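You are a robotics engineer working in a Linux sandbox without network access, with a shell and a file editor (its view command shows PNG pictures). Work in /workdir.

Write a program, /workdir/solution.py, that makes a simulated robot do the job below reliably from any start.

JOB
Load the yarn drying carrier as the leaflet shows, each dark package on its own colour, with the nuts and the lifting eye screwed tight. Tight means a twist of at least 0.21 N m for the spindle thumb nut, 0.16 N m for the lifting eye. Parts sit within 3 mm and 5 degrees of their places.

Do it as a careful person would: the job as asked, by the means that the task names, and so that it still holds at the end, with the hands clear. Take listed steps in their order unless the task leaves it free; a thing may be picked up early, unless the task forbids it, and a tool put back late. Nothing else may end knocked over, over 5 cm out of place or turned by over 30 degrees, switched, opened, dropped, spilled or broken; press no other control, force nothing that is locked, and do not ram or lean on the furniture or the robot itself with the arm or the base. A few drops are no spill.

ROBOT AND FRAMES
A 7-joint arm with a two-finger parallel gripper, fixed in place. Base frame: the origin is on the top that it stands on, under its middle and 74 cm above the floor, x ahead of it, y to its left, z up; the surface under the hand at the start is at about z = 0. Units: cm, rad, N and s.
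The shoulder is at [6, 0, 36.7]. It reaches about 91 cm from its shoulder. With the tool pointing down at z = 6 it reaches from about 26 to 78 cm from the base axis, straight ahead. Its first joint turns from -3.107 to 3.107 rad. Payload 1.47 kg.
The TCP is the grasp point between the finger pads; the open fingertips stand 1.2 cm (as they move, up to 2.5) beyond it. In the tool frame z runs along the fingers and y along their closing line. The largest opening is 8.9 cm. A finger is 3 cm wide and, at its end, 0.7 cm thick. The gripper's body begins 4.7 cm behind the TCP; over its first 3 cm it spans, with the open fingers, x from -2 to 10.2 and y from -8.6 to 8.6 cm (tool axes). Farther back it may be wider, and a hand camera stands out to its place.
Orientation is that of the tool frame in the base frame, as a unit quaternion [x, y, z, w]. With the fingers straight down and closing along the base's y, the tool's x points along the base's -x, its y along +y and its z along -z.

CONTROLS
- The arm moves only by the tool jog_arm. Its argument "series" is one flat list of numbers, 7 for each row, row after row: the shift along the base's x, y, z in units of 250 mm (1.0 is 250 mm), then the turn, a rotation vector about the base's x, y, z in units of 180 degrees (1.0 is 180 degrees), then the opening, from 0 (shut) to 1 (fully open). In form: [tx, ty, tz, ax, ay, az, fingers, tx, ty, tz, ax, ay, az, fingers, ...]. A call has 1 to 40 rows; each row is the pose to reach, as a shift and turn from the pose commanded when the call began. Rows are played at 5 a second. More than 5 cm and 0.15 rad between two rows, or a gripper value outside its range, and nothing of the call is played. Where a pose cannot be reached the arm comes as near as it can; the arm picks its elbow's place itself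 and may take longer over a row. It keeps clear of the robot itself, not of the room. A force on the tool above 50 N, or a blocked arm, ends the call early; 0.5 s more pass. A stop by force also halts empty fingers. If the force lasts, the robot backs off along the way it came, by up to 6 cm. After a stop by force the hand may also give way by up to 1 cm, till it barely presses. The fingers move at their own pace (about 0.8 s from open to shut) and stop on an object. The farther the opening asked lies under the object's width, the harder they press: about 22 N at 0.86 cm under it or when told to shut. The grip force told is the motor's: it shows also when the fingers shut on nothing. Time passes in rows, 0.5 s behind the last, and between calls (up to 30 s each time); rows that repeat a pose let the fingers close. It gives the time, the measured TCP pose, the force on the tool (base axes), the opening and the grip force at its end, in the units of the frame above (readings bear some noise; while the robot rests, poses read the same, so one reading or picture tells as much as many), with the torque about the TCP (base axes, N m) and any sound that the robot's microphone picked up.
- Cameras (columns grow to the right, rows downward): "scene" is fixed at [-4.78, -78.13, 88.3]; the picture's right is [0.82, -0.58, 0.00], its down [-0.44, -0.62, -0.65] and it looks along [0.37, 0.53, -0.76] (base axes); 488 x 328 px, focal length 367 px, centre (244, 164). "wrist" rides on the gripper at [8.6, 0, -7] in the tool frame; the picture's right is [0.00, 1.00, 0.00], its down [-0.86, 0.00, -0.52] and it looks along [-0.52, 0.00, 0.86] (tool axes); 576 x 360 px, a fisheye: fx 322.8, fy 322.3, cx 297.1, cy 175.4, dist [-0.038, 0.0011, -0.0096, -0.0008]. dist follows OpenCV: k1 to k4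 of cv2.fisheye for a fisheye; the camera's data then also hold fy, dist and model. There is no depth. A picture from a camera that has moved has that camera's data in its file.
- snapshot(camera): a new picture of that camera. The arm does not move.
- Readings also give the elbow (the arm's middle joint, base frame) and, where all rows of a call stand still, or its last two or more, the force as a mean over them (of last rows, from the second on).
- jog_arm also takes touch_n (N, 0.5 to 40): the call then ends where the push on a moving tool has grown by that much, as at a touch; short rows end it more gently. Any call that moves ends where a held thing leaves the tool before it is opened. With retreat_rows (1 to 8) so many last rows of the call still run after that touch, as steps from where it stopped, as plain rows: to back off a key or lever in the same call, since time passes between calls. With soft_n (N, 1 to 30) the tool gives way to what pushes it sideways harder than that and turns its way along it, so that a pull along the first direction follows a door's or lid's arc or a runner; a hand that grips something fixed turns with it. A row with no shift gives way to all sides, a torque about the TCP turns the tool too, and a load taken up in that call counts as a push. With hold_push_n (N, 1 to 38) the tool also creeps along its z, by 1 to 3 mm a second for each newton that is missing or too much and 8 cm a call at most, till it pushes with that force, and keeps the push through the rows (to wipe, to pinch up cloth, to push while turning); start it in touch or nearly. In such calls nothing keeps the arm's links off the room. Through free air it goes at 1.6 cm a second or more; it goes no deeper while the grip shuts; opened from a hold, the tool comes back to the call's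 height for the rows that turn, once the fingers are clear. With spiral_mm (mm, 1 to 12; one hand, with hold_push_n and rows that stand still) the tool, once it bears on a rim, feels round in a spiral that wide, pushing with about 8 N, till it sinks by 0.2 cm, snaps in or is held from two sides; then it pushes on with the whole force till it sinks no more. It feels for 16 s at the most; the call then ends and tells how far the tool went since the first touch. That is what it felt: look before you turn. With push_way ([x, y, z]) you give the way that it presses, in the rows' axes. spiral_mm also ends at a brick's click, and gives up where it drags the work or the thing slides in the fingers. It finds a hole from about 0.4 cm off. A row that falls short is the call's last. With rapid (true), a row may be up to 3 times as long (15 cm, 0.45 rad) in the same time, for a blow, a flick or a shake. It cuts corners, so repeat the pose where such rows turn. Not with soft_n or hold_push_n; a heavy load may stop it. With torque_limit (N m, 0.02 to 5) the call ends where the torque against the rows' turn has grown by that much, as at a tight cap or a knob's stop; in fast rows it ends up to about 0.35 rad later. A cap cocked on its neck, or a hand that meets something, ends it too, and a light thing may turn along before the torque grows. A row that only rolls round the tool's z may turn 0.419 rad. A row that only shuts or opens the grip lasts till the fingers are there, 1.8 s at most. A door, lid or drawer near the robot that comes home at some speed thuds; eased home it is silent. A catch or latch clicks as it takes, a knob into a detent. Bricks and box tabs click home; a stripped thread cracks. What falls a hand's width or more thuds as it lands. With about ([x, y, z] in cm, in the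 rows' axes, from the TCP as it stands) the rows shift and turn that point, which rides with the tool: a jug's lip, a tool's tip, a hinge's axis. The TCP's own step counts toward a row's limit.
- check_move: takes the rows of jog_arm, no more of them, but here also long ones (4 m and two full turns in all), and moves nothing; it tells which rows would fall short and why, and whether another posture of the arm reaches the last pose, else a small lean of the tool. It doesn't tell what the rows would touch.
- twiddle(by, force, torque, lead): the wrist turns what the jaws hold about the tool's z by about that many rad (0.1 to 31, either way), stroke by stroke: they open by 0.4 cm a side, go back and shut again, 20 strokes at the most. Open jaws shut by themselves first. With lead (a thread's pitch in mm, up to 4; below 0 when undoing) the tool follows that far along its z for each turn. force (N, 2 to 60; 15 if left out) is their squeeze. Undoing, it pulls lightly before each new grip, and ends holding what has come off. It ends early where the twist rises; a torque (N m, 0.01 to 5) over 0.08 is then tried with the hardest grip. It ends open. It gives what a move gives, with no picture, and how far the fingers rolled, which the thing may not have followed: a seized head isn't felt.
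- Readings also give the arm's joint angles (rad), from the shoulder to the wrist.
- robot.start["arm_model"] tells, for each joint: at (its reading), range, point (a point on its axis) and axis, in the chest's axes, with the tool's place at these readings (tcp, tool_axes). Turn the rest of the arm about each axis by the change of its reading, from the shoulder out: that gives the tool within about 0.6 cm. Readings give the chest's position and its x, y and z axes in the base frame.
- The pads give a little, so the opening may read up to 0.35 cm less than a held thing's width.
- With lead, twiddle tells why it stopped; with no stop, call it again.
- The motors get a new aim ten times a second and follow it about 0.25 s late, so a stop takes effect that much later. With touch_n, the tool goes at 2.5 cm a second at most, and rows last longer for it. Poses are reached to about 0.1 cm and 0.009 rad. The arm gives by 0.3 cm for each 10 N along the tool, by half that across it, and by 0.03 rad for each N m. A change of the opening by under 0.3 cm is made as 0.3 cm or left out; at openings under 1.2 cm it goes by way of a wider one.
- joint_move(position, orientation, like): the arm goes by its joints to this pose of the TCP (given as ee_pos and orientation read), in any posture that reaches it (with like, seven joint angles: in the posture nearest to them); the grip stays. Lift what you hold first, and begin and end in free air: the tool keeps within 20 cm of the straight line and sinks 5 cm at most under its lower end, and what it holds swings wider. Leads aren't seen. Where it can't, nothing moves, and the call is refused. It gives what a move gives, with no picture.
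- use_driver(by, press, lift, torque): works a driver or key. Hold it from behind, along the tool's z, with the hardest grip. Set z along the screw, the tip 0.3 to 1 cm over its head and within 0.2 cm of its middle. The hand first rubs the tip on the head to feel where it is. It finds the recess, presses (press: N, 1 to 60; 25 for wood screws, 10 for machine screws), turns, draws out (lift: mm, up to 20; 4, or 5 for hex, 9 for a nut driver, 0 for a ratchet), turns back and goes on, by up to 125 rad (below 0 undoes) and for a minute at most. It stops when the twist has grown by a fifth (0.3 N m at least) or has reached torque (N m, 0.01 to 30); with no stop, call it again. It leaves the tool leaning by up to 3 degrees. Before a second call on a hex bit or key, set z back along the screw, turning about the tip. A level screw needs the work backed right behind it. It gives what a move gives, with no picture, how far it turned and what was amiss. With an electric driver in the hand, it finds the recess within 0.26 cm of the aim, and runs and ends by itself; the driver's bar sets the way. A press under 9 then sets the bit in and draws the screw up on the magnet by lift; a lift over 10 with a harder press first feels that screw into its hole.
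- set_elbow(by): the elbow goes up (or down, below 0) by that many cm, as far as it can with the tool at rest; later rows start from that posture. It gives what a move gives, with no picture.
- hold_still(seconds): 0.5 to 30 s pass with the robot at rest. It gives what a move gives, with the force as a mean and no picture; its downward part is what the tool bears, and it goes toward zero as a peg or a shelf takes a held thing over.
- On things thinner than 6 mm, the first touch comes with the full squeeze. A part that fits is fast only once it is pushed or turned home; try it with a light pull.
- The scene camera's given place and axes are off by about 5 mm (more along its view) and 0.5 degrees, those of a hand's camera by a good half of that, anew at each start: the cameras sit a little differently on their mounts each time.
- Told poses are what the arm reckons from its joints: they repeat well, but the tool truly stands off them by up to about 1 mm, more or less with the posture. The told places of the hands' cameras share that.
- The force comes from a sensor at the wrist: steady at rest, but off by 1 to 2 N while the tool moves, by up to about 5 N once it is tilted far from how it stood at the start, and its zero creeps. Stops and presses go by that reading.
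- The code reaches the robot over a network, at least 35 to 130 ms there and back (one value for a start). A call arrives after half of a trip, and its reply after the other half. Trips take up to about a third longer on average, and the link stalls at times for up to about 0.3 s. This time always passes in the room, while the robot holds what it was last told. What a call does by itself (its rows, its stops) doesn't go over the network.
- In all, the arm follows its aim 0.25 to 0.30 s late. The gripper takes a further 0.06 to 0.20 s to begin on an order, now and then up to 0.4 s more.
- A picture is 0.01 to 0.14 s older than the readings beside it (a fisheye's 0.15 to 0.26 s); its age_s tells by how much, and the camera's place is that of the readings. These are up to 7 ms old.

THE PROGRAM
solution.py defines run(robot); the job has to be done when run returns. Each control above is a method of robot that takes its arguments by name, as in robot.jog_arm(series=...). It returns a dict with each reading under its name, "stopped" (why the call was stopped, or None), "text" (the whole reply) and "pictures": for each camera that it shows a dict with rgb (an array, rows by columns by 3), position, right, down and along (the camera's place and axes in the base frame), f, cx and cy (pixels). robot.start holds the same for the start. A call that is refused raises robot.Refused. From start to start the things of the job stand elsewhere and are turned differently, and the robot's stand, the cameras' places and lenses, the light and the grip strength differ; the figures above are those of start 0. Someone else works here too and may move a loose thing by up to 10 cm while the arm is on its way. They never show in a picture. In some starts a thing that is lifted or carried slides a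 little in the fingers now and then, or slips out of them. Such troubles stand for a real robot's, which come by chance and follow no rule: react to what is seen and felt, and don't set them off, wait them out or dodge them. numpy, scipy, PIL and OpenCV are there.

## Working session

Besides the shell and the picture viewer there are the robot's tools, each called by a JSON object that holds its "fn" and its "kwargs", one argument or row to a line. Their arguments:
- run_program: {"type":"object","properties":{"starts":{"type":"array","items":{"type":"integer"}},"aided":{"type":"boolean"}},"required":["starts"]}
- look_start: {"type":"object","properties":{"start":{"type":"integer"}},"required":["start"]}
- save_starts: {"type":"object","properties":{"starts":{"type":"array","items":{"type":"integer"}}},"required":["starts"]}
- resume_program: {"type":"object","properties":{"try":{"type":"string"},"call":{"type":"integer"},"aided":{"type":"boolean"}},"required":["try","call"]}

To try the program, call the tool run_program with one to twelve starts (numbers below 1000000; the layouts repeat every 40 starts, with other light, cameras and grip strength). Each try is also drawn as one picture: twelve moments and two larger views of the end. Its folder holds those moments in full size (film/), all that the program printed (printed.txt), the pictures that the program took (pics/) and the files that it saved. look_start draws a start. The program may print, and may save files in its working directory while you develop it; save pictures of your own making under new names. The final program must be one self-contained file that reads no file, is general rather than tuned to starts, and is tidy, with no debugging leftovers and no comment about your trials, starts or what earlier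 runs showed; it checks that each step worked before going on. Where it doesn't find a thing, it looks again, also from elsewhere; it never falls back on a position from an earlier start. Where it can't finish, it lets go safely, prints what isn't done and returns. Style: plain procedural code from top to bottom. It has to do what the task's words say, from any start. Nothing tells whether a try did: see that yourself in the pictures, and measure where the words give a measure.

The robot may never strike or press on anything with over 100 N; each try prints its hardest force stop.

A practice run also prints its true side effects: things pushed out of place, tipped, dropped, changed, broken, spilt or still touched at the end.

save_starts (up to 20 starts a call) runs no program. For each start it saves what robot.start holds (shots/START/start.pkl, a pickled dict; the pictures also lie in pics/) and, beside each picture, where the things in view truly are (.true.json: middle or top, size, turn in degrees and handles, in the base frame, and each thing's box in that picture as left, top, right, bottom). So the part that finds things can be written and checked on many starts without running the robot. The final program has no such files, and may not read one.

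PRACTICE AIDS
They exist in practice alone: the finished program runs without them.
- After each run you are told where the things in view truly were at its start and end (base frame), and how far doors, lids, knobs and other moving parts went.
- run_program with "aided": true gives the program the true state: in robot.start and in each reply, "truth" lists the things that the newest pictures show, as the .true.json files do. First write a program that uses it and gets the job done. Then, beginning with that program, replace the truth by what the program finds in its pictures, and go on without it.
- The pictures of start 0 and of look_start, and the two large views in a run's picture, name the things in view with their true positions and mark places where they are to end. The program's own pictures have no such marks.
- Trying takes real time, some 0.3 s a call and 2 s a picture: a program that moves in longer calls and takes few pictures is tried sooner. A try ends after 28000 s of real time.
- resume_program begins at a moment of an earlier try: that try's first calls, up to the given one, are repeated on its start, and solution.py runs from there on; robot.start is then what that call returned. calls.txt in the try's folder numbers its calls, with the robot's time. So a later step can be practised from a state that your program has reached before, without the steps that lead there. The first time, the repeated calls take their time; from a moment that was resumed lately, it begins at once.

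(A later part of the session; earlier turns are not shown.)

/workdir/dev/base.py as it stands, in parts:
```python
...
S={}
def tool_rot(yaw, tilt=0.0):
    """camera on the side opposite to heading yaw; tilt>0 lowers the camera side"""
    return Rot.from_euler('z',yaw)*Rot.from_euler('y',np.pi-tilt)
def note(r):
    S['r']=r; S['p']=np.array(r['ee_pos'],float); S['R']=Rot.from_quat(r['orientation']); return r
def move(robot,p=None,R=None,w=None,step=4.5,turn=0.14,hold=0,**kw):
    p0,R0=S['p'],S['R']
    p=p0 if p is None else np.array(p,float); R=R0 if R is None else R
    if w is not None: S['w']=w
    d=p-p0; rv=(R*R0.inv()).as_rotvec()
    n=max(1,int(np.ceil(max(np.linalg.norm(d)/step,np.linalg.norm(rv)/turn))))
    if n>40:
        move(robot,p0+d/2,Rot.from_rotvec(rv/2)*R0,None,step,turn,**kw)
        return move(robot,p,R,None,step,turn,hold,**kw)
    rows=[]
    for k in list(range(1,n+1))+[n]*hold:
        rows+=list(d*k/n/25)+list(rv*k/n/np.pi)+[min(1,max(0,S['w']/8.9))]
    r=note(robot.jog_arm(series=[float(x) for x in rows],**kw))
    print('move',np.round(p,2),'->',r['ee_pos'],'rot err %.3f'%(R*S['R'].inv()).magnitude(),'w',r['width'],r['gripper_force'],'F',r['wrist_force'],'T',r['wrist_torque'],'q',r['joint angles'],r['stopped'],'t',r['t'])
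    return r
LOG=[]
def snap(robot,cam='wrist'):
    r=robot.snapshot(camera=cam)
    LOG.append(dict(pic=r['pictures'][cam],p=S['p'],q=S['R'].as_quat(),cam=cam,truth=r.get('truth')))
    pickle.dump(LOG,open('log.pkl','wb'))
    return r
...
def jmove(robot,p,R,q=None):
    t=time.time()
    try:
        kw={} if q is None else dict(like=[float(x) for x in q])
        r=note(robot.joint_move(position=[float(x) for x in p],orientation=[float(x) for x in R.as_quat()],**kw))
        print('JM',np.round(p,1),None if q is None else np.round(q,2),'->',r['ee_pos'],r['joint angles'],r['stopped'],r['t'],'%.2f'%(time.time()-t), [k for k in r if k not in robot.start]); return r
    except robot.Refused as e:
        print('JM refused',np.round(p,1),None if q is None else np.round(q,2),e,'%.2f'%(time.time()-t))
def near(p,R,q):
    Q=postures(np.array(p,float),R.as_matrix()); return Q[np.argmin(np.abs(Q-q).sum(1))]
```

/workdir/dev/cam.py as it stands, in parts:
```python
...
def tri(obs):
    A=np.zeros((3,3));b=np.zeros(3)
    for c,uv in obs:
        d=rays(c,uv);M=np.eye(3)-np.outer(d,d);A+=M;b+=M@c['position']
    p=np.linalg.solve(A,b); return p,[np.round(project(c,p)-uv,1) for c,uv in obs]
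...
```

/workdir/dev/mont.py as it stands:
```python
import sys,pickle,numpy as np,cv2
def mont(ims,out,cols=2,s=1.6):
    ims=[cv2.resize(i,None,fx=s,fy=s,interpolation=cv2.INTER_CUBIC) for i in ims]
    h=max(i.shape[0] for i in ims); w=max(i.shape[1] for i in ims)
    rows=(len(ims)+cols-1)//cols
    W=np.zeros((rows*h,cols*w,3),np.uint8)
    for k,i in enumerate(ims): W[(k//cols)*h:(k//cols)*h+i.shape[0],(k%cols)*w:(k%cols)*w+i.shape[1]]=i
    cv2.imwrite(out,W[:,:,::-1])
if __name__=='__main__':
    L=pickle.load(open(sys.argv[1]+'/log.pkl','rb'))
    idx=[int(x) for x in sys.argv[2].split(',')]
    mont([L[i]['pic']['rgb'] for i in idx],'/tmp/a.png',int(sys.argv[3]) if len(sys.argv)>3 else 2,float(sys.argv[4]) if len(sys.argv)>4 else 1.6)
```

```bash
cd /workdir; sed -E 's/\{.stopped.*\} //; s/ rot err.* q / q /' runs/005_start24/printed.txt | head -52 | cut -c1-330
```

```text
JM [38  0 34] [-0.   -0.53  0.    2.49  0.    1.18 -0.  ] -> [37.98, -0.07, 34.06] [0.012, -0.527, -0.014, 2.491, -0.005, 1.18, 0.003] None 2.8 3.32 []
CHECK [[34, -6, 34], [34.0, -6.0, 2.5]] every row is in reach 0.22
CHECK [[30, -6, 34], [30.0, -6.0, 2.5]] every row is in reach 0.25
CHECK [[28, -6, 34], [28.0, -6.0, 2.5]] every row is in reach 0.21
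CHECK [[26, -6, 34], [26.0, -6.0, 2.5]] every row is in reach 0.22
CHECK [[24, -6, 34], [24.0, -6.0, 2.5]] every row is in reach 1.11
CHECK [[22, -6, 34], [22.0, -6.0, 2.5]] would fall short: row 2 (row 2: joint 4 at its end (1 is at the shoulder); short by 11.3 cm and 0.0 rad; another posture of the arm reaches the last pose) 1.19
CHECK [[20, -6, 34], [20.0, -6.0, 2.5]] would fall short: row 2 (row 2: joint 2, 4 at its end (1 is at the shoulder); short by 15.7 cm and 0.0 rad; another posture of the arm reaches the last pose) 0.98
CHECK [[18, -6, 34], [18.0, -6.0, 2.5]] would fall short: row 2 (row 2: joint 2, 4 at its end (1 is at the shoulder); short by 18.1 cm and 0.0 rad; no clear posture reaches the last pose from here; it does with the tool turned by [-0.192, 0.192, 0.0] rad about the base axes) 1.02
move [26. -6. 34.] -> [26.07, -5.94, 33.89] q [-0.096, -1.011, -0.143, 2.745, -0.12, 1.401, -0.154] None t 4.5
move [22. -6. 34.] -> [21.93, -5.99, 34.1] q [-0.127, -1.203, -0.147, 2.8, -0.136, 1.538, -0.18] None t 5.3
move [20. -6. 34.] -> [20.01, -6.01, 33.93] q [-0.143, -1.286, -0.147, 2.822, -0.148, 1.607, -0.192] None t 6.1
move [20. -6. 24.] -> [20.06, -6.01, 24.01] q [-0.206, -1.354, -0.218, 3.121, -0.218, 1.381, -0.206] None t 7.3
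move [20. -6. 14.] -> [20.12, -5.99, 18.13] q [0.426, -2.021, -1.215, 3.161, -1.203, 2.011, 0.449] None t 8.7
move [20. -6.  6.] -> [20.18, -6.13, 17.77] q [0.428, -2.018, -1.244, 3.157, -1.229, 2.016, 0.449] None t 10.0
move [22. -6. 30.] -> [21.94, -5.91, 30.07] q [0.764, -1.635, -0.653, 2.845, -0.693, 1.869, 0.576] None t 11.2
JM refused [22 -6 26] [-0.67 -0.43  0.23  2.65 -3.02 -0.92  2.6 ] it found no way there; nothing moved 2.97
CHECK [[22, -6, 26], [22.0, -6.0, 2.5]] would fall short: row 2 (row 2: the arm would meet the robot's body; short by 11.0 cm and 0.0 rad; another posture of the arm reaches the last pose) 0.48
CHECK [[20, -6, 26], [20.0, -6.0, 2.5]] would fall short: row 2 (row 2: joint 2, 4 at its end (1 is at the shoulder); short by 15.3 cm and 0.0 rad; another posture of the arm reaches the last pose) 0.42
CHECK [[18, -6, 26], [18.0, -6.0, 2.5]] would fall short: row 2 (row 2: joint 2, 4 at its end (1 is at the shoulder); short by 17.8 cm and 0.0 rad; no clear posture reaches the last pose from here; it does with the tool turned by [-0.192, 0.192, 0.0] rad about the base axes) 0.44
CHECK [[17, -6, 26], [17.0, -6.0, 2.5]] would fall short: row 1, 2 (row 1: the arm would meet the robot's body; short by 0.9 cm and 0.0 rad; no clear posture reaches the last pose from here; it does with the tool turned by [0.0, 0.262, 0.0] rad about the base axes) 0.40
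CHECK [[16, -6, 26], [16.0, -6.0, 2.5]] would fall short: row 1, 2 (row 1: the arm would meet the robot's body; short by 2.1 cm and 0.0 rad; no clear posture reaches the last pose from here; it does with the tool turned by [0.0, 0.262, 0.0] rad about the base axes) 0.40
move [20. -6. 20.] -> [20.09, -6.0, 19.9] q [0.367, -1.785, -1.002, 3.143, -0.991, 1.782, 0.368] None t 12.9
move [20. -6. 13.] -> [20.16, -6.1, 17.82] q [0.428, -2.019, -1.243, 3.159, -1.229, 2.018, 0.449] None t 13.7
move [20. -6.  6.] -> [20.24, -6.16, 17.48] q [0.421, -2.011, -1.267, 3.163, -1.253, 2.011, 0.443] None t 14.5
move [22. -6. 26.] -> [22.02, -5.9, 25.97] q [0.712, -1.709, -0.791, 2.946, -0.82, 1.85, 0.565] None t 15.5
JM refused [22 -6 26] [ 0.43 -0.53 -0.54  2.67  2.82 -0.96 -3.  ] it found no way there; nothing moved 2.54
CHECK [[22, -6, 26], [22.0, -6.0, 2.5]] would fall short: row 2 (row 2: joint 2, 4 at its end (1 is at the shoulder); short by 11.5 cm and 0.0 rad; another posture of the arm reaches the last pose) 0.42
CHECK [[20, -6, 26], [20.0, -6.0, 2.5]] would fall short: row 2 (row 2: joint 2, 4 at its end (1 is at the shoulder); short by 15.4 cm and 0.0 rad; another posture of the arm reaches the last pose) 0.41
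CHECK [[18, -6, 26], [18.0, -6.0, 2.5]] would fall short: row 2 (row 2: joint 2, 4 at its end (1 is at the shoulder); short by 18.0 cm and 0.0 rad; no clear posture reaches the last pose from here; it does with the tool turned by [-0.192, 0.192, 0.0] rad about the base axes) 0.38
CHECK [[17, -6, 26], [17.0, -6.0, 2.5]] would fall short: row 1, 2 (row 1: the arm would meet the robot's body; short by 0.8 cm and 0.0 rad; no clear posture reaches the last pose from here; it does with the tool turned by [0.0, 0.262, 0.0] rad about the base axes) 0.44
CHECK [[16, -6, 26], [16.0, -6.0, 2.5]] would fall short: row 1, 2 (row 1: the arm would meet the robot's body; short by 1.9 cm and 0.0 rad; no clear posture reaches the last pose from here; it does with the tool turned by [0.0, 0.262, 0.0] rad about the base axes) 0.43
move [20. -6. 20.] -> [19.97, -6.05, 19.98] q [0.347, -1.78, -0.983, 3.15, -0.977, 1.773, 0.354] None t 16.9
move [20. -6. 13.] -> [20.19, -6.08, 17.78] q [0.419, -2.021, -1.246, 3.163, -1.23, 2.014, 0.445] None t 17.7
move [20. -6.  6.] -> [20.26, -6.2, 17.36] q [0.419, -2.018, -1.283, 3.157, -1.262, 2.018, 0.443] None t 18.5
move [22. -6. 26.] -> [22.05, -5.95, 26.02] q [0.709, -1.712, -0.791, 2.944, -0.82, 1.85, 0.564] None t 19.6
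JM refused [22 -6 26] [-0.67 -0.43  0.23  2.65 -3.02 -0.92  2.6 ] it found no way there; nothing moved 2.82
CHECK [[22, -6, 26], [22.0, -6.0, 2.5]] would fall short: row 2 (row 2: joint 2, 4 at its end (1 is at the shoulder); short by 12.2 cm and 0.0 rad; another posture of the arm reaches the last pose) 0.45
CHECK [[20, -6, 26], [20.0, -6.0, 2.5]] would fall short: row 2 (row 2: joint 2, 4 at its end (1 is at the shoulder); short by 15.4 cm and 0.0 rad; another posture of the arm reaches the last pose) 0.40
CHECK [[18, -6, 26], [18.0, -6.0, 2.5]] would fall short: row 2 (row 2: joint 2, 4 at its end (1 is at the shoulder); short by 18.1 cm and 0.0 rad; no clear posture reaches the last pose from here; it does with the tool turned by [-0.192, 0.192, 0.0] rad about the base axes) 0.38
CHECK [[17, -6, 26], [17.0, -6.0, 2.5]] would fall short: row 1, 2 (row 1: the arm would meet the robot's body; short by 0.8 cm and 0.0 rad; no clear posture reaches the last pose from here; it does with the tool turned by [0.0, 0.262, 0.0] rad about the base axes) 0.42
CHECK [[16, -6, 26], [16.0, -6.0, 2.5]] would fall short: row 1, 2 (row 1: the arm would meet the robot's body; short by 1.9 cm and 0.0 rad; no clear posture reaches the last pose from here; it does with the tool turned by [0.0, 0.262, 0.0] rad about the base axes) 0.48
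move [20. -6. 20.] -> [19.96, -6.02, 19.96] q [0.351, -1.775, -0.976, 3.152, -0.976, 1.772, 0.358] None t 21.0
move [20. -6. 13.] -> [20.13, -6.08, 18.22] q [0.429, -2.021, -1.206, 3.161, -1.199, 2.012, 0.45] None t 21.8
move [20. -6.  6.] -> [20.2, -6.12, 17.87] q [0.419, -2.012, -1.23, 3.166, -1.223, 2.005, 0.442] None t 22.6
move [22. -6. 26.] -> [21.96, -5.96, 25.97] q [0.7, -1.705, -0.789, 2.946, -0.815, 1.843, 0.555] None t 23.6
t: 24.7
ee_pos: [21.95, -5.99, 25.96]
orientation: [1.0, 0.001, -0.003, -0.001]
wrist_force: [-0.1, -0.1, 0.2]
wrist_torque: [0.01, -0.03, 0.0]
width: 3.96
```

```bash
cd /workdir; python3 - <<'E'
import re
s=open('dev/base.py').read()
s=s.replace("S['R']=Rot.from_quat(r['orientation']); return r","S['R']=Rot.from_quat(r['orientation']); S['cp'],S['cR']=S['p'],S['R']; return r")
s=s.replace("p0,R0=S['p'],S['R']","p0,R0=S['cp'],S['cR']")
s=s.replace("    print('move',","    if not r['stopped'] and not kw.get('hold_push_n') and np.linalg.norm(S['p']-p)<0.5: S['cp'],S['cR']=p,R\n    QL.append((p0,R0.as_quat(),p,R.as_quat(),r['joint angles']))\n    print([(k,v) for k,v in r.items() if k not in robot.start and not k.startswith('joints allow')] or '','move',")
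s=s.replace("S={}","S={};QL=[]")
s=s.replace("    r=robot.snapshot(camera=cam)","    note2(robot.hold_still(seconds=0.5)); r=robot.snapshot(camera=cam)")
s=s.replace("    pickle.dump(LOG,","    pickle.dump(QL,open('ql.pkl','wb'));pickle.dump(LOG,")
s+='''
def note2(r):
    S['r']=r; S['p']=np.array(r['ee_pos'],float); S['R']=Rot.from_quat(r['orientation']); return r
def things(r,key): return [t for t in r['truth'] if key in t['name']]
'''
open('dev/base.py','w').write(s)
E
cat > dev/e1.py <<'E'
def run(robot):
    note(robot.start); S['w']=8.9
    T=robot.start; print(type(T['truth']), str(T['truth'])[:300])
    out=tool_rot(np.pi)
    jmove(robot,[36,0,34],out,near([36,0,34],out,[0,0,0,2,0,1,0]))
    c=things(T,'carrier')[0]; cc=np.array(c['centre'][:2]); a=np.radians(c['yaw']+30)
    sp=cc+6.5*np.array([np.cos(a),np.sin(a)])
    move(robot,[*(cc+[-2,0]),32],tool_rot(np.pi,-0.3)); snap(robot)
    def do(xy,zg,wo,wc,zr,yaw,touch):
        R=tool_rot(yaw)
        move(robot,[*xy,30],R,w=wo); move(robot,[*xy,zg+5]); snap(robot)
        move(robot,[*xy,zg],touch_n=8); move(robot,w=wc,hold=2); snap(robot)
        move(robot,[*xy,zg+4],step=1.5); move(robot,[*xy,30]); snap(robot)
        move(robot,[*sp,30],out); move(robot,[*sp,18.8+zg-0.5]); snap(robot);snap(robot,'scene')
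        move(robot,[*sp,zr],touch_n=touch); snap(robot,'scene')
        r=move(robot,w=wo,hold=3); print(r['text'])
        move(robot,[*sp,30]); r=snap(robot,'scene'); print([(t['name'],t['centre'],t['tilt'],t['foot_top_z']) for t in r['truth'] if np.hypot(*(np.array(t['centre'][:2])-sp))<3])
    do(things(T,'blue')[0]['centre'][:2],6.0,7.5,4.0,12,np.pi,6)
    s=sorted(things(T,'spacer'),key=lambda t:-t['centre'][1])[0]
    do(s['centre'][:2],2.9,6.5,3.0,12,np.pi,6)
    do(things(T,'white')[0]['centre'][:2],6.0,7.5,4.0,12,np.pi,6)
    s=sorted(things(T,'plate'),key=lambda t:-t['centre'][0])[0]
    do(s['centre'][:2],2.9,6.5,3.0,12,np.pi,6)
E
cat dev/base.py dev/ik.py dev/e1.py > solution.py; python3 -c "
import json
for t in json.load(open('shots/33/pics/000_scene.true.json'))['things']: print(t['name'],t['centre'],t['yaw'])"
```

```text
drying carrier [34.2, 15.1, 9.2] -1.0
red yarn package [48.1, 44.9, 2.9] -80.0
pink yarn package [19.5, 51.1, 3.4] -91.0
package spacer [39.5, -4.8, 1.1] -90.0
top plate [26.7, -9.1, 1.1] -17.0
green yarn package [22.1, 43.0, 3.4] -113.0
yellow yarn package [28.8, 35.0, 3.4] -91.0
package spacer [39.1, -33.8, 0.6] -85.0
top plate [35.7, -12.0, 1.1] -15.0
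blue yarn package [29.0, 51.0, 3.4] -91.0
white yarn package [38.5, 50.8, 3.4] -91.0
package spacer [25.8, -30.6, 0.6] 163.0
top plate [30.0, -21.2, 1.1] -90.0
spindle thumb nut [20.5, -4.8, 1.4] -90.0
spindle thumb nut [20.5, -13.0, 1.4] -90.0
spindle thumb nut [20.5, -21.2, 1.4] -90.0
```

{"fn": "run_program", "kwargs": {
  "starts": [33],
  "aided": true
}}

```text
start 33: the program ran to its end; ended at 134 s after 104 calls; force stops 1, the hardest at 50 N; side effects: none; picture: runs/006_start33/film.png
truly, at the start (base frame, cm): drying carrier middle [34.2, 15.1, 9.2], turned -1.0 degrees; red yarn package middle [48.1, 44.9, 2.9], turned -80.0 degrees; pink yarn package middle [19.5, 51.1, 3.4], turned -91.0 degrees; package spacer middle [39.5, -4.8, 1.1], turned -90.0 degrees; top plate middle [26.7, -9.1, 1.1], turned -17.0 degrees; green yarn package middle [22.1, 43.0, 3.4], turned -113.0 degrees; yellow yarn package middle [28.8, 35.0, 3.4], turned -91.0 degrees; package spacer middle [39.1, -33.8, 0.6], turned -85.0 degrees; top plate middle [35.7, -12.0, 1.1], turned -15.0 degrees; blue yarn package middle [29.0, 51.0, 3.4], turned -91.0 degrees; white yarn package middle [38.5, 50.8, 3.4], turned -91.0 degrees; package spacer middle [25.8, -30.6, 0.6], turned 163.0 degrees; top plate middle [30.0, -21.2, 1.1], turned -90.0 degrees; spindle thumb nut middle [20.5, -4.8, 1.4], turned -90.0 degrees; spindle thumb nut middle [20.5, -13.0, 1.4], turned -90.0 degrees; spindle thumb nut middle [20.5, -21.2, 1.4], turned -90.0 degrees
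truly, at the end (base frame, cm): drying carrier middle [34.2, 15.1, 9.2], turned -1.0 degrees; red yarn package middle [48.1, 44.9, 2.9], turned -80.0 degrees; pink yarn package middle [19.5, 51.1, 3.4], turned -91.0 degrees; package spacer middle [39.9, 18.3, 9.4], turned -90.0 degrees; top plate middle [26.7, -9.1, 1.1], turned -17.0 degrees; green yarn package middle [22.1, 43.0, 3.4], turned -113.0 degrees; yellow yarn package middle [28.8, 35.0, 3.4], turned -91.0 degrees; package spacer middle [39.1, -33.8, 0.6], turned -85.0 degrees; top plate middle [39.9, 18.3, 16.4], turned -15.0 degrees; blue yarn package middle [39.9, 18.3, 5.9], turned -91.0 degrees; white yarn package middle [39.9, 18.3, 12.9], turned -91.0 degrees; package spacer middle [25.8, -30.6, 0.6], turned 163.0 degrees; top plate middle [30.0, -21.2, 1.1], turned -90.0 degrees; spindle thumb nut middle [20.5, -4.8, 1.4], turned -90.0 degrees; spindle thumb nut middle [20.5, -13.0, 1.4], turned -90.0 degrees; spindle thumb nut middle [20.5, -21.2, 1.4], turned -90.0 degrees
 0.0, -0.01] q [-0.517, 0.216, 0.096, 2.772, -0.161, 0.148, -0.264] None t 114.8
[('stops so far', '1, the hardest at 50 N')] move [ 35.7 -12.   30. ] -> [35.6, -11.92, 29.99] rot err 0.007 w 5.28 27.7 F [0.1, -0.3, -1.0] T [0.05, 0.01, 0.01] q [-0.585, -0.506, 0.188, 2.588, 0.101, 1.049, -0.469] None t 116.7
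[('stops so far', '1, the hardest at 50 N')] move [39.89 18.25 30.  ] -> [39.88, 18.13, 30.04] rot err 0.008 w 5.28 27.6 F [0.0, -0.2, -0.8] T [0.04, 0.01, 0.0] q [-0.367, -0.374, 0.803, 2.379, 0.298, 1.047, 0.248] None t 121.0
[('stops so far', '1, the hardest at 50 N')] move [39.89 18.25 21.2 ] -> [39.9, 18.23, 21.2] rot err 0.008 w 5.28 27.4 F [0.0, -0.3, -1.0] T [0.04, -0.01, 0.0] q [-0.424, -0.162, 0.925, 2.513, 0.18, 0.735, 0.361] None t 122.9
[('stops so far', '1, the hardest at 50 N'), ('stopped in row 2', "the force on the tool changed by as much as was asked; the commanded pose now lies on the row's line, as far along as the tool got")] move [39.89 18.25 12.  ] -> [39.97, 18.25, 18.16] rot err 0.008 w 5.28 27.8 F [-0.1, -0.2, 0.0] T [0.03, 0.01, -0.01] q [-0.457, -0.035, 0.956, 2.538, 0.035, 0.623, 0.471] stopped in row 2: the force on the tool changed by as much as was asked; the commanded pose now lies on the row's line, as far along as the tool got t 127.8
[('mean force', [-0.01, -0.25, -0.16]), ('stops so far', '1, the hardest at 50 N')] move [39.97 18.25 18.16] -> [39.88, 18.21, 18.15] rot err 0.000 w 6.53 0.0 F [-0.1, -0.1, -0.1] T [0.0, 0.0, 0.0] q [-0.456, -0.04, 0.956, 2.541, 0.042, 0.623, 0.466] None t 131.1
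t: 131.1
ee_pos: [39.88, 18.21, 18.15]
orientation: [1.0, 0.0, 0.003, 0.003]
wrist_force: [-0.1, -0.1, -0.1]
mean force: [-0.01, -0.25, -0.16]
wrist_torque: [0.0, 0.0, 0.0]
width: 6.53
gripper_force: 0.0
joint angles: [-0.456, -0.04, 0.956, 2.541, 0.042, 0.623, 0.466]
elbow: [9.5, 2.99, 66.11]
joints allow a turn about the tool's z of: [3.316, -3.491]
chest position: [-0.0, 0.0, 36.68]
chest axes: [[1.0, 0.0, 0.0], [0.0, 1.0, 0.0], [0.0, 0.0, 1.0]]
stops so far: 1, the hardest at 50 N
[('stops so far', '1, the hardest at 50 N')] move [39.89 18.25 30.  ] -> [39.78, 18.31, 30.02] rot err 0.002 w 6.53 0.0 F [0.0, -0.5, 0.1] T [0.07, 0.02, 0.0] q [-0.347, -0.37, 0.789, 2.382, 0.291, 1.042, 0.258] None t 132.4
[('package spacer', [39.9, 18.3, 9.4], 0, [8.8, 10.0]), ('top plate', [39.9, 18.3, 16.4], 0, [15.8, 17.0]), ('blue yarn package', [39.9, 18.3, 5.9], 0, [3.0, 8.8]), ('white yarn package', [39.9, 18.3, 12.9], 0, [10.0, 15.8])]
```

```bash
cd /workdir; grep -E "move|JM|^\[\(" runs/006_start33/printed.txt | sed -E "s/\('stops so far[^)]*\)//; s/ rot err [0-9.]+//; s/ q \[[^]]*\]//; s/; the commanded pose[^\"]*got//g; s/the force on the tool changed by as much as was asked/touch/g; s/ T \[[^]]*\]//" | cut -c1-220 | head -34; python3 dev/mont.py runs/006_start33 0,2,4,5,6,7,9,11,14 3 1.1
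```

```text
JM [36  0 34] [-0.   -0.6   0.    2.54  0.    1.2  -0.  ] -> [36.03, 0.01, 34.0] [0.0, -0.606, 0.0, 2.545, -0.002, 1.203, -0.003] None 3.4 3.46 []
 move [32.2 15.1 32. ] -> [32.14, 15.1, 31.97] w 8.87 0.0 F [0.3, -0.1, 0.2] None t 4.9
 move [29. 51. 30.] -> [28.94, 51.0, 30.04] w 7.48 0.1 F [-0.2, -0.5, 0.0] None t 8.8
 move [29. 51. 11.] -> [29.0, 51.01, 10.98] w 7.48 0.0 F [-0.1, -0.2, 0.0] None t 10.6
 move [29. 51.  6.] -> [29.01, 51.0, 6.0] w 7.48 0.1 F [0.1, -0.2, 0.0] None t 14.6
[('mean force', [0.05, -0.26, 0.15])] move [29. 51.  6.] -> [29.0, 50.98, 5.98] w 5.68 27.9 F [0.2, 0.0, 0.0] None t 16.3
 move [29. 51. 10.] -> [28.97, 50.96, 9.93] w 5.68 27.7 F [0.2, -0.2, -0.7] None t 18.9
 move [29. 51. 30.] -> [28.98, 50.98, 30.0] w 5.68 27.5 F [-0.2, 0.1, -0.8] None t 20.6
 move [39.89 18.25 30.  ] -> [39.82, 18.21, 30.03] w 5.68 28.1 F [0.3, -0.1, -0.6] None t 24.2
 move [39.89 18.25 24.3 ] -> [39.82, 18.23, 24.3] w 5.68 27.7 F [-0.2, -0.2, -0.4] None t 25.3
[, ('stopped in row 3', 'the force on the tool passed its limit at 50 N (the readings are from after the stop); the commanded pose is now the measured one')] move [39.89 18.25 12.  ] -> [39.82, 18.18, 13.57] w 5.68 27.9 
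[('mean force', [0.09, -0.31, 0.06]), ] move [39.82 18.18 13.57] -> [39.84, 18.16, 13.57] w 7.48 0.1 F [0.5, -0.3, 0.0] None t 36.3
[] move [39.89 18.25 30.  ] -> [39.87, 18.25, 30.0] w 7.48 0.0 F [0.1, -0.4, -0.1] None t 37.8
[('blue yarn package', [39.9, 18.3, 5.9], 0, [3.0, 8.8])]
[] move [39.5 -4.8 30. ] -> [39.53, -4.84, 29.99] w 6.47 0.0 F [0.2, -0.1, -0.1] None t 41.2
[] move [39.5 -4.8  7.9] -> [39.5, -4.73, 7.89] w 6.47 0.0 F [0.2, -0.3, 0.1] None t 42.9
[] move [39.5 -4.8  2.9] -> [39.53, -4.78, 2.96] w 6.47 0.1 F [0.0, -0.3, 0.2] None t 46.9
[('mean force', [-0.01, -0.2, 0.58]), ] move [39.5 -4.8  2.9] -> [39.52, -4.78, 2.97] w 4.87 27.8 F [-0.2, -0.3, 0.7] None t 48.6
[] move [39.5 -4.8  6.9] -> [39.48, -4.75, 6.95] w 4.87 28.0 F [0.3, -0.3, -0.6] None t 51.2
[] move [39.5 -4.8 30. ] -> [39.47, -4.8, 29.96] w 4.87 28.1 F [0.2, -0.1, -0.2] None t 53.1
[] move [39.89 18.25 30.  ] -> [39.94, 18.33, 30.01] w 4.87 28.0 F [0.1, -0.1, -0.1] None t 56.5
[] move [39.89 18.25 21.2 ] -> [39.94, 18.26, 21.2] w 4.87 27.9 F [0.1, -0.4, -0.4] None t 57.6
[, ('stopped in row 3', "touch")] move [39.89 18.25 12.  ] -> [39.9, 18.24, 13.57] w 4.87 27.9 F [-1.6, -1.4, 2.1] stopped in row 3: touch t 64.3
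[('mean force', [0.04, -0.25, 0.08]), ] move [39.9  18.24 13.57] -> [39.96, 18.24, 13.59] w 6.47 0.0 F [0.2, -0.2, 0.0] None t 67.4
[] move [39.89 18.25 30.  ] -> [39.9, 18.24, 30.07] w 6.47 0.0 F [0.1, -0.2, 0.2] None t 68.9
[('package spacer', [39.9, 18.3, 9.4], 0, [8.8, 10.0]), ('blue yarn package', [39.9, 18.3, 5.9], 0, [3.0, 8.8])]
[] move [38.5 50.8 30. ] -> [38.52, 50.8, 29.95] w 7.48 0.0 F [0.1, -0.3, 0.2] None t 72.5
[] move [38.5 50.8 11. ] -> [38.55, 50.84, 11.03] w 7.48 0.2 F [-0.2, 0.1, 0.1] None t 74.2
[] move [38.5 50.8  6. ] -> [38.53, 50.8, 6.0] w 7.48 0.1 F [-0.2, -0.2, 0.1] None t 78.2
[('mean force', [-0.08, -0.85, 0.8]), ] move [38.5 50.8  6. ] -> [38.54, 50.79, 6.03] w 5.68 27.7 F [0.0, -1.1, 0.9] None t 79.9
[] move [38.5 50.8 10. ] -> [38.58, 50.81, 10.02] w 5.68 27.5 F [0.2, 0.0, -0.5] None t 82.7
[] move [38.5 50.8 30. ] -> [38.48, 50.75, 30.05] w 5.68 27.7 F [0.1, -0.2, -0.2] None t 84.3
[] move [39.89 18.25 30.  ] -> [39.9, 18.18, 29.99] w 5.68 27.8 F [0.2, 0.0, -0.8] None t 88.1
[] move [39.89 18.25 24.3 ] -> [39.83, 18.25, 24.29] w 5.68 28.1 F [-0.1, -0.3, -0.6] None t 89.2
```

View /tmp/a.png

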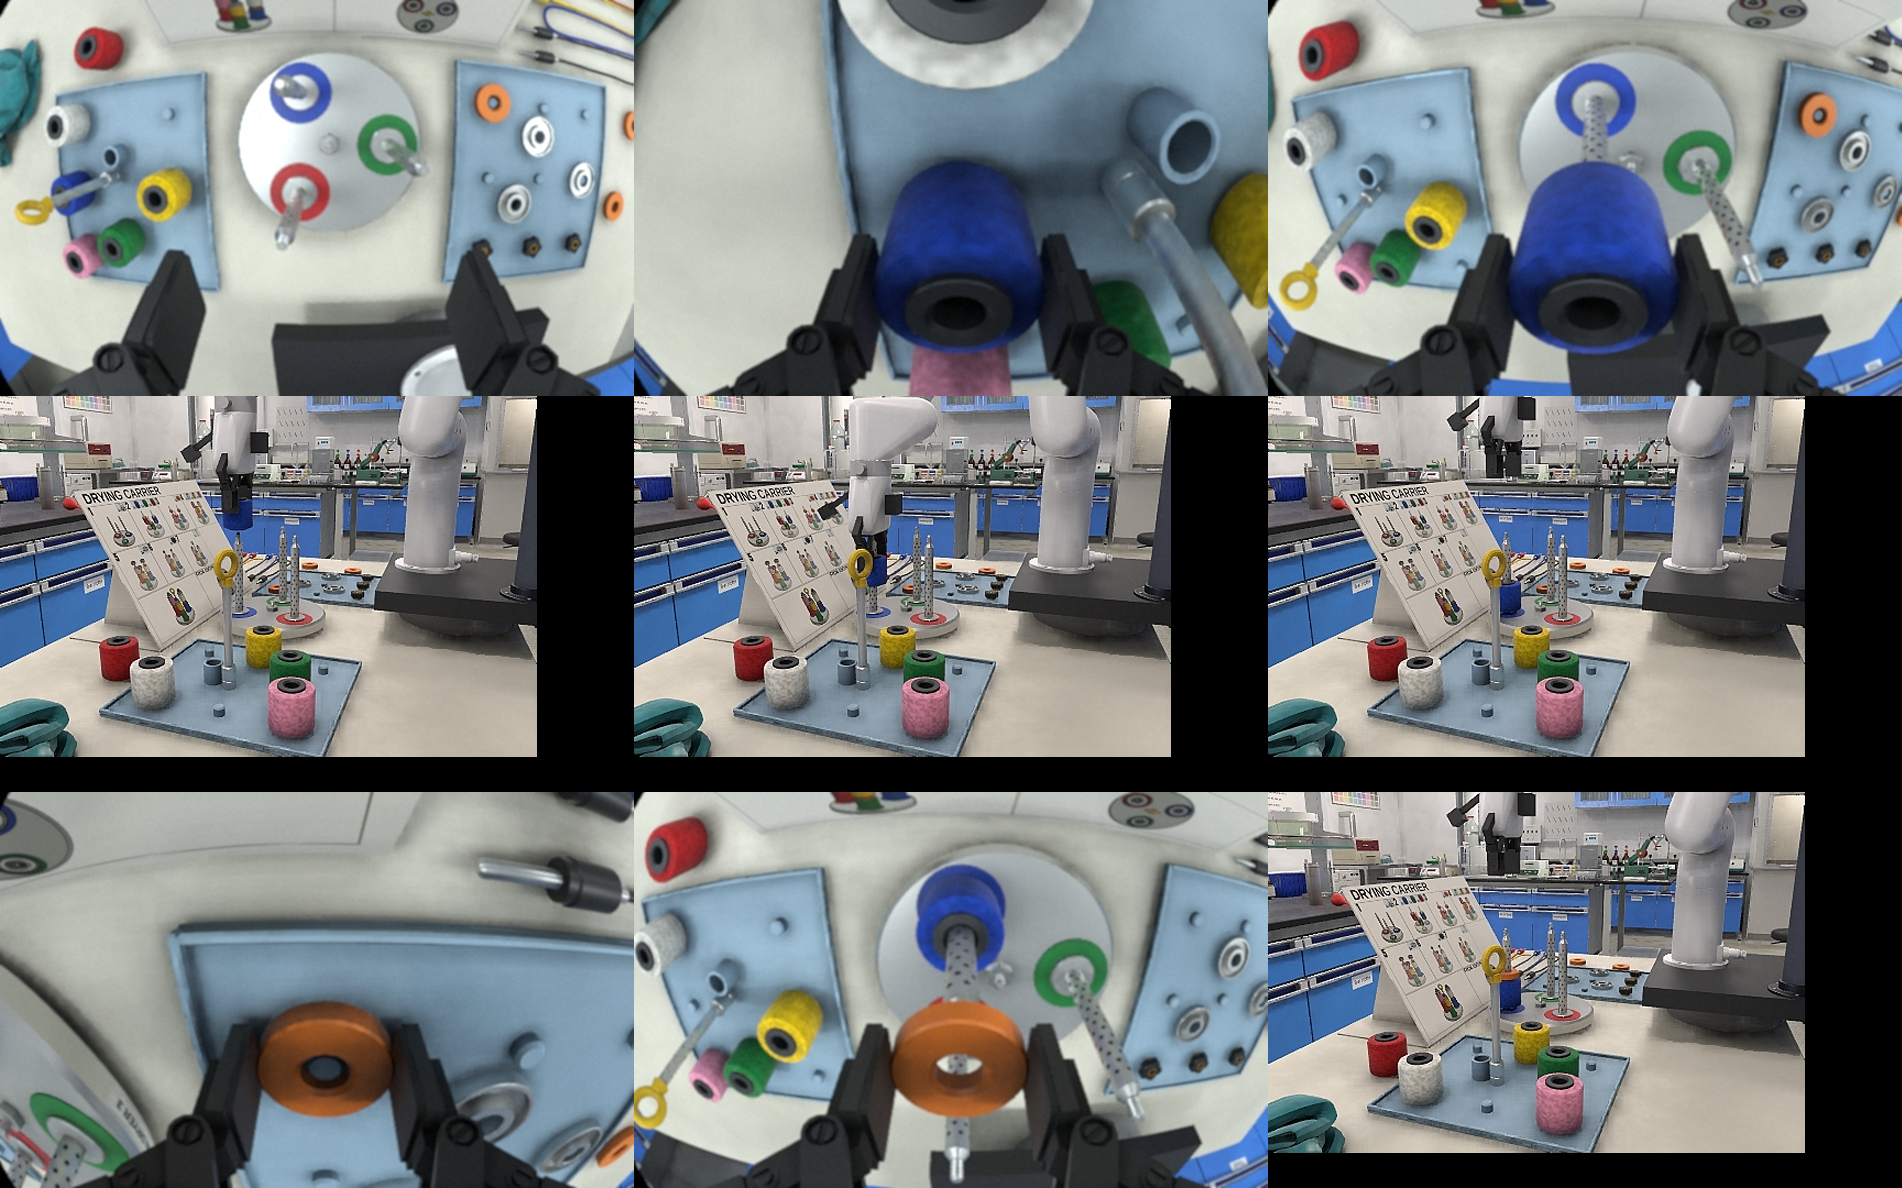

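```bash
cd /workdir; tail -2 runs/006_start33/calls.txt; python3 - <<'E'
import sys; sys.path.insert(0,'/workdir/dev')
from cam import *
L=[l['pic'] for l in pickle.load(open('/workdir/runs/006_start33/log.pkl','rb'))]
m=lambda x,y,col,row:(np.array([x-634*col,y-396*row])+.5)/1.1-.5
print(tri([(L[0],m(33,211,0,0)),(L[4],m(1297,290,2,0)),(L[11],m(654,1105,1,2)),(L[5],m(226,565,0,1))]))
print(tri([(L[0],m(114,156,0,0)),(L[4],m(1371,172,2,0)),(L[11],m(719,977,1,2)),(L[2],m(1190,145,1,0))]))
E
cat > dev/e1.py <<'E'
def tw(robot,**kw):
    t=time.time(); r=note(robot.twiddle(**kw)); S['w']=r['width']; print('TW',kw,{k:v for k,v in r.items() if k not in('text','truth','pictures','chest axes','chest position')},'%.1f'%(time.time()-t)); return r
def run(robot):
    note(robot.start); S['w']=5
    out=tool_rot(np.pi); sp=np.array([39.9,18.3])
    xy=[20.5,-21.2]
    move(robot,[32,-10,30],out); move(robot,[*xy,20],tool_rot(np.pi-0.8)); move(robot,[*xy,7]); snap(robot)
    move(robot,[*xy,3.2],step=1); move(robot,w=1,hold=2); snap(robot)
    move(robot,[*xy,7],step=1.5); move(robot,[*xy,20]);move(robot,[32,-10,30],out); move(robot,[*sp,30]); move(robot,[*sp,21.6]); snap(robot)
    move(robot,[*sp,18.5],step=0.15,touch_n=3); r=snap(robot,'scene'); print(things(r,'nut'))
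    tw(robot,by=3,lead=1.25,torque=0.3); r=snap(robot); print(things(r,'nut'))
    r=tw(robot,by=31,lead=1.25,torque=0.3); r=snap(robot,'scene'); print(things(r,'nut'),things(r,'carrier'))
E
cat dev/base.py dev/ik.py dev/e1.py > solution.py
```

```text
103 133.5 s hold_still
104 133.7 s snapshot
(array([31.39753143, 42.52196898, 18.59874223]), [array([ 1.4, -3.3]), array([2.4, 0.9]), array([-4.8,  3.4]), array([1.2, 1.9])])
(array([33.72898091, 42.64924873,  2.65526182]), [array([-0.1, -0.1]), array([-1. ,  0.5]), array([1.4, 1.9]), array([-0.5, -6.5])])
```

{"fn": "resume_program", "kwargs": {
  "try": "runs/006_start33",
  "call": 103,
  "aided": true
}}

```text
start 33: the program ran to its end; ended at 242 s after 25 calls; force stops 1, the hardest at 50 N; side effects: none; picture: runs/007_start33/film.png
truly, at the start (base frame, cm): drying carrier middle [34.2, 15.1, 9.2], turned -1.0 degrees; red yarn package middle [48.1, 44.9, 2.9], turned -80.0 degrees; pink yarn package middle [19.5, 51.1, 3.4], turned -91.0 degrees; package spacer middle [39.5, -4.8, 1.1], turned -90.0 degrees; top plate middle [26.7, -9.1, 1.1], turned -17.0 degrees; green yarn package middle [22.1, 43.0, 3.4], turned -113.0 degrees; yellow yarn package middle [28.8, 35.0, 3.4], turned -91.0 degrees; package spacer middle [39.1, -33.8, 0.6], turned -85.0 degrees; top plate middle [35.7, -12.0, 1.1], turned -15.0 degrees; blue yarn package middle [29.0, 51.0, 3.4], turned -91.0 degrees; white yarn package middle [38.5, 50.8, 3.4], turned -91.0 degrees; package spacer middle [25.8, -30.6, 0.6], turned 163.0 degrees; top plate middle [30.0, -21.2, 1.1], turned -90.0 degrees; spindle thumb nut middle [20.5, -4.8, 1.4], turned -90.0 degrees; spindle thumb nut middle [20.5,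 -13.0, 1.4], turned -90.0 degrees; spindle thumb nut middle [20.5, -21.2, 1.4], turned -90.0 degrees
truly, at the end (base frame, cm): drying carrier middle [34.2, 15.1, 9.2], turned -1.0 degrees; red yarn package middle [48.1, 44.9, 2.9], turned -80.0 degrees; pink yarn package middle [19.5, 51.1, 3.4], turned -91.0 degrees; package spacer middle [39.9, 18.3, 9.4], turned -90.0 degrees; top plate middle [26.7, -9.1, 1.1], turned -17.0 degrees; green yarn package middle [22.1, 43.0, 3.4], turned -113.0 degrees; yellow yarn package middle [28.8, 35.0, 3.4], turned -91.0 degrees; package spacer middle [39.1, -33.8, 0.6], turned -85.0 degrees; top plate middle [39.9, 18.3, 16.4], turned -15.0 degrees; blue yarn package middle [39.9, 18.3, 5.9], turned -91.0 degrees; white yarn package middle [40.0, 18.3, 12.9], turned -91.0 degrees; package spacer middle [25.8, -30.6, 0.6], turned 163.0 degrees; top plate middle [30.0, -21.2, 1.1], turned -90.0 degrees; spindle thumb nut middle [20.5, -4.8, 1.4], turned -90.0 degrees; spindle thumb nut middle [20.5, -13.0, 1.4], turned -90.0 degrees; spindle thumb nut middle [39.9, 18.2, 18.2], turned -134.0 degrees
, 0.375] stopped in row 8: the force on the tool changed by as much as was asked; the commanded pose now lies on the row's line, as far along as the tool got t 156.4
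[{'name': 'spindle thumb nut', 'centre': [20.5, -4.8, 1.4], 'size': [3.1, 3.0, 1.7], 'yaw': -90.0, 'tilt': 0, 'foot_top_z': [0.5, 2.2]}, {'name': 'spindle thumb nut', 'centre': [20.5, -13.0, 1.4], 'size': [3.1, 3.0, 1.7], 'yaw': -90.0, 'tilt': 0, 'foot_top_z': [0.5, 2.2]}, {'name': 'spindle thumb nut', 'centre': [39.8, 18.3, 19.0], 'size': [3.1, 3.0, 1.7], 'yaw': -44.0, 'tilt': 0, 'foot_top_z': [18.2, 19.9]}]
TW {'by': 3, 'lead': 1.25, 'torque': 0.3} {'stopped': None, 't': 174.4, 'ee_pos': [39.81, 18.18, 20.81], 'orientation': [0.917, -0.399, -0.003, 0.002], 'wrist_force': [-0.2, -0.4, -0.1], 'mean force': [-0.06, -0.39, -0.2], 'wrist_torque': [0.06, -0.02, 0.0], 'width': 4.64, 'gripper_force': 0.0, 'joint angles': [-0.379, -0.136, 0.874, 2.513, 0.162, 0.728, 1.19], 'elbow': [6.9, 4.0, 66.2], 'stops so far': '1, the hardest at 50 N', 'fingers rolled': 3.002, 'strokes': 3} 27.9
[{'name': 'spindle thumb nut', 'centre': [20.5, -4.8, 1.4], 'size': [3.1, 3.0, 1.7], 'yaw': -90.0, 'tilt': 0, 'foot_top_z': [0.5, 2.2]}, {'name': 'spindle thumb nut', 'centre': [20.5, -13.0, 1.4], 'size': [3.1, 3.0, 1.7], 'yaw': -90.0, 'tilt': 0, 'foot_top_z': [0.5, 2.2]}, {'name': 'spindle thumb nut', 'centre': [39.9, 18.2, 18.6], 'size': [3.1, 3.0, 1.7], 'yaw': 149.0, 'tilt': 0, 'foot_top_z': [17.7, 19.4]}]
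TW {'by': 31, 'lead': 1.25, 'torque': 0.3} {'stopped': None, 't': 240.5, 'ee_pos': [39.83, 18.25, 20.48], 'orientation': [-0.265, 0.964, -0.004, 0.003], 'wrist_force': [0.2, -0.3, -0.2], 'mean force': [0.16, -0.29, -0.11], 'wrist_torque': [0.04, 0.03, 0.0], 'width': 4.73, 'gripper_force': 0.1, 'joint angles': [-0.098, -0.103, 0.597, 2.525, 0.077, 0.696, 3.046], 'elbow': [7.6, 2.81, 66.3], 'stops so far': '1, the hardest at 50 N', 'fingers rolled': 17.628, 'strokes': 7} 102.0
[{'name': 'spindle thumb nut', 'centre': [20.5, -4.8, 1.4], 'size': [3.1, 3.0, 1.7], 'yaw': -90.0, 'tilt': 0, 'foot_top_z': [0.5, 2.2]}, {'name': 'spindle thumb nut', 'centre': [20.5, -13.0, 1.4], 'size': [3.1, 3.0, 1.7], 'yaw': -90.0, 'tilt': 0, 'foot_top_z': [0.5, 2.2]}, {'name': 'spindle thumb nut', 'centre': [39.9, 18.2, 18.2], 'size': [3.1, 3.0, 1.7], 'yaw': -134.0, 'tilt': 0, 'foot_top_z': [17.4, 19.1]}] [{'name': 'drying carrier', 'centre': [34.2, 15.1, 9.2], 'size': [21.0, 21.0, 18.3], 'yaw': -1.0, 'tilt': 0, 'foot_top_z': [0.0, 18.3]}]
```

```bash
cd /workdir; grep -E "move|JM|^TW" runs/007_start33/printed.txt | sed -E "s/\('stops so far[^)]*\)//; s/ rot err [0-9.]+//; s/ q \[[^]]*\]//; s/; the commanded pose[^\"]*got//g; s/the force on the tool changed by as much as was asked/touch/g; s/ T \[[^]]*\]//" | cut -c1-200 | head -11; python3 dev/mont.py runs/007_start33 0,1,2,4 2 1.5
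```

```text
 move [ 32. -10.  30.] -> [31.92, -10.06, 30.0] w 5.05 0.1 F [0.1, -0.2, -0.1] None t 135.8
 move [ 20.5 -21.2  20. ] -> [20.4, -21.22, 20.04] w 5.05 0.1 F [0.1, -0.2, -0.1] None t 137.7
 move [ 20.5 -21.2   7. ] -> [20.42, -21.18, 7.02] w 5.05 0.1 F [-0.1, -0.3, 0.0] None t 139.0
 move [ 20.5 -21.2   3.2] -> [20.49, -21.28, 3.22] w 5.05 0.0 F [-0.2, -0.4, -0.2] None t 141.8
 move [ 20.5 -21.2   3.2] -> [20.47, -21.26, 3.23] w 3.07 28.3 F [-0.1, -0.2, 0.5] None t 143.5
 move [ 20.5 -21.2   7. ] -> [20.44, -21.27, 6.98] w 3.07 27.5 F [0.1, -0.2, -0.4] None t 146.1
 move [ 20.5 -21.2  20. ] -> [20.44, -21.22, 20.04] w 3.07 27.7 F [0.0, 0.0, -0.3] None t 147.5
 move [ 32. -10.  30.] -> [31.98, -9.99, 30.03] w 3.07 28.0 F [0.2, -0.3, -0.4] None t 149.4
 move [39.9 18.3 30. ] -> [39.91, 18.3, 30.08] w 3.07 28.3 F [0.2, -0.3, -0.5] None t 151.7
 move [39.9 18.3 21.6] -> [39.9, 18.32, 21.65] w 3.07 28.1 F [-0.3, -0.3, -0.5] None t 152.8
[('stopped in row 8', "touch")] move [39.9 18.3 18.5] -> [39.93, 18.25, 20.81] w 3.07 27.7 F [0.3, -1.4, -0.8] stopped in row 8: touch t 156.4
```

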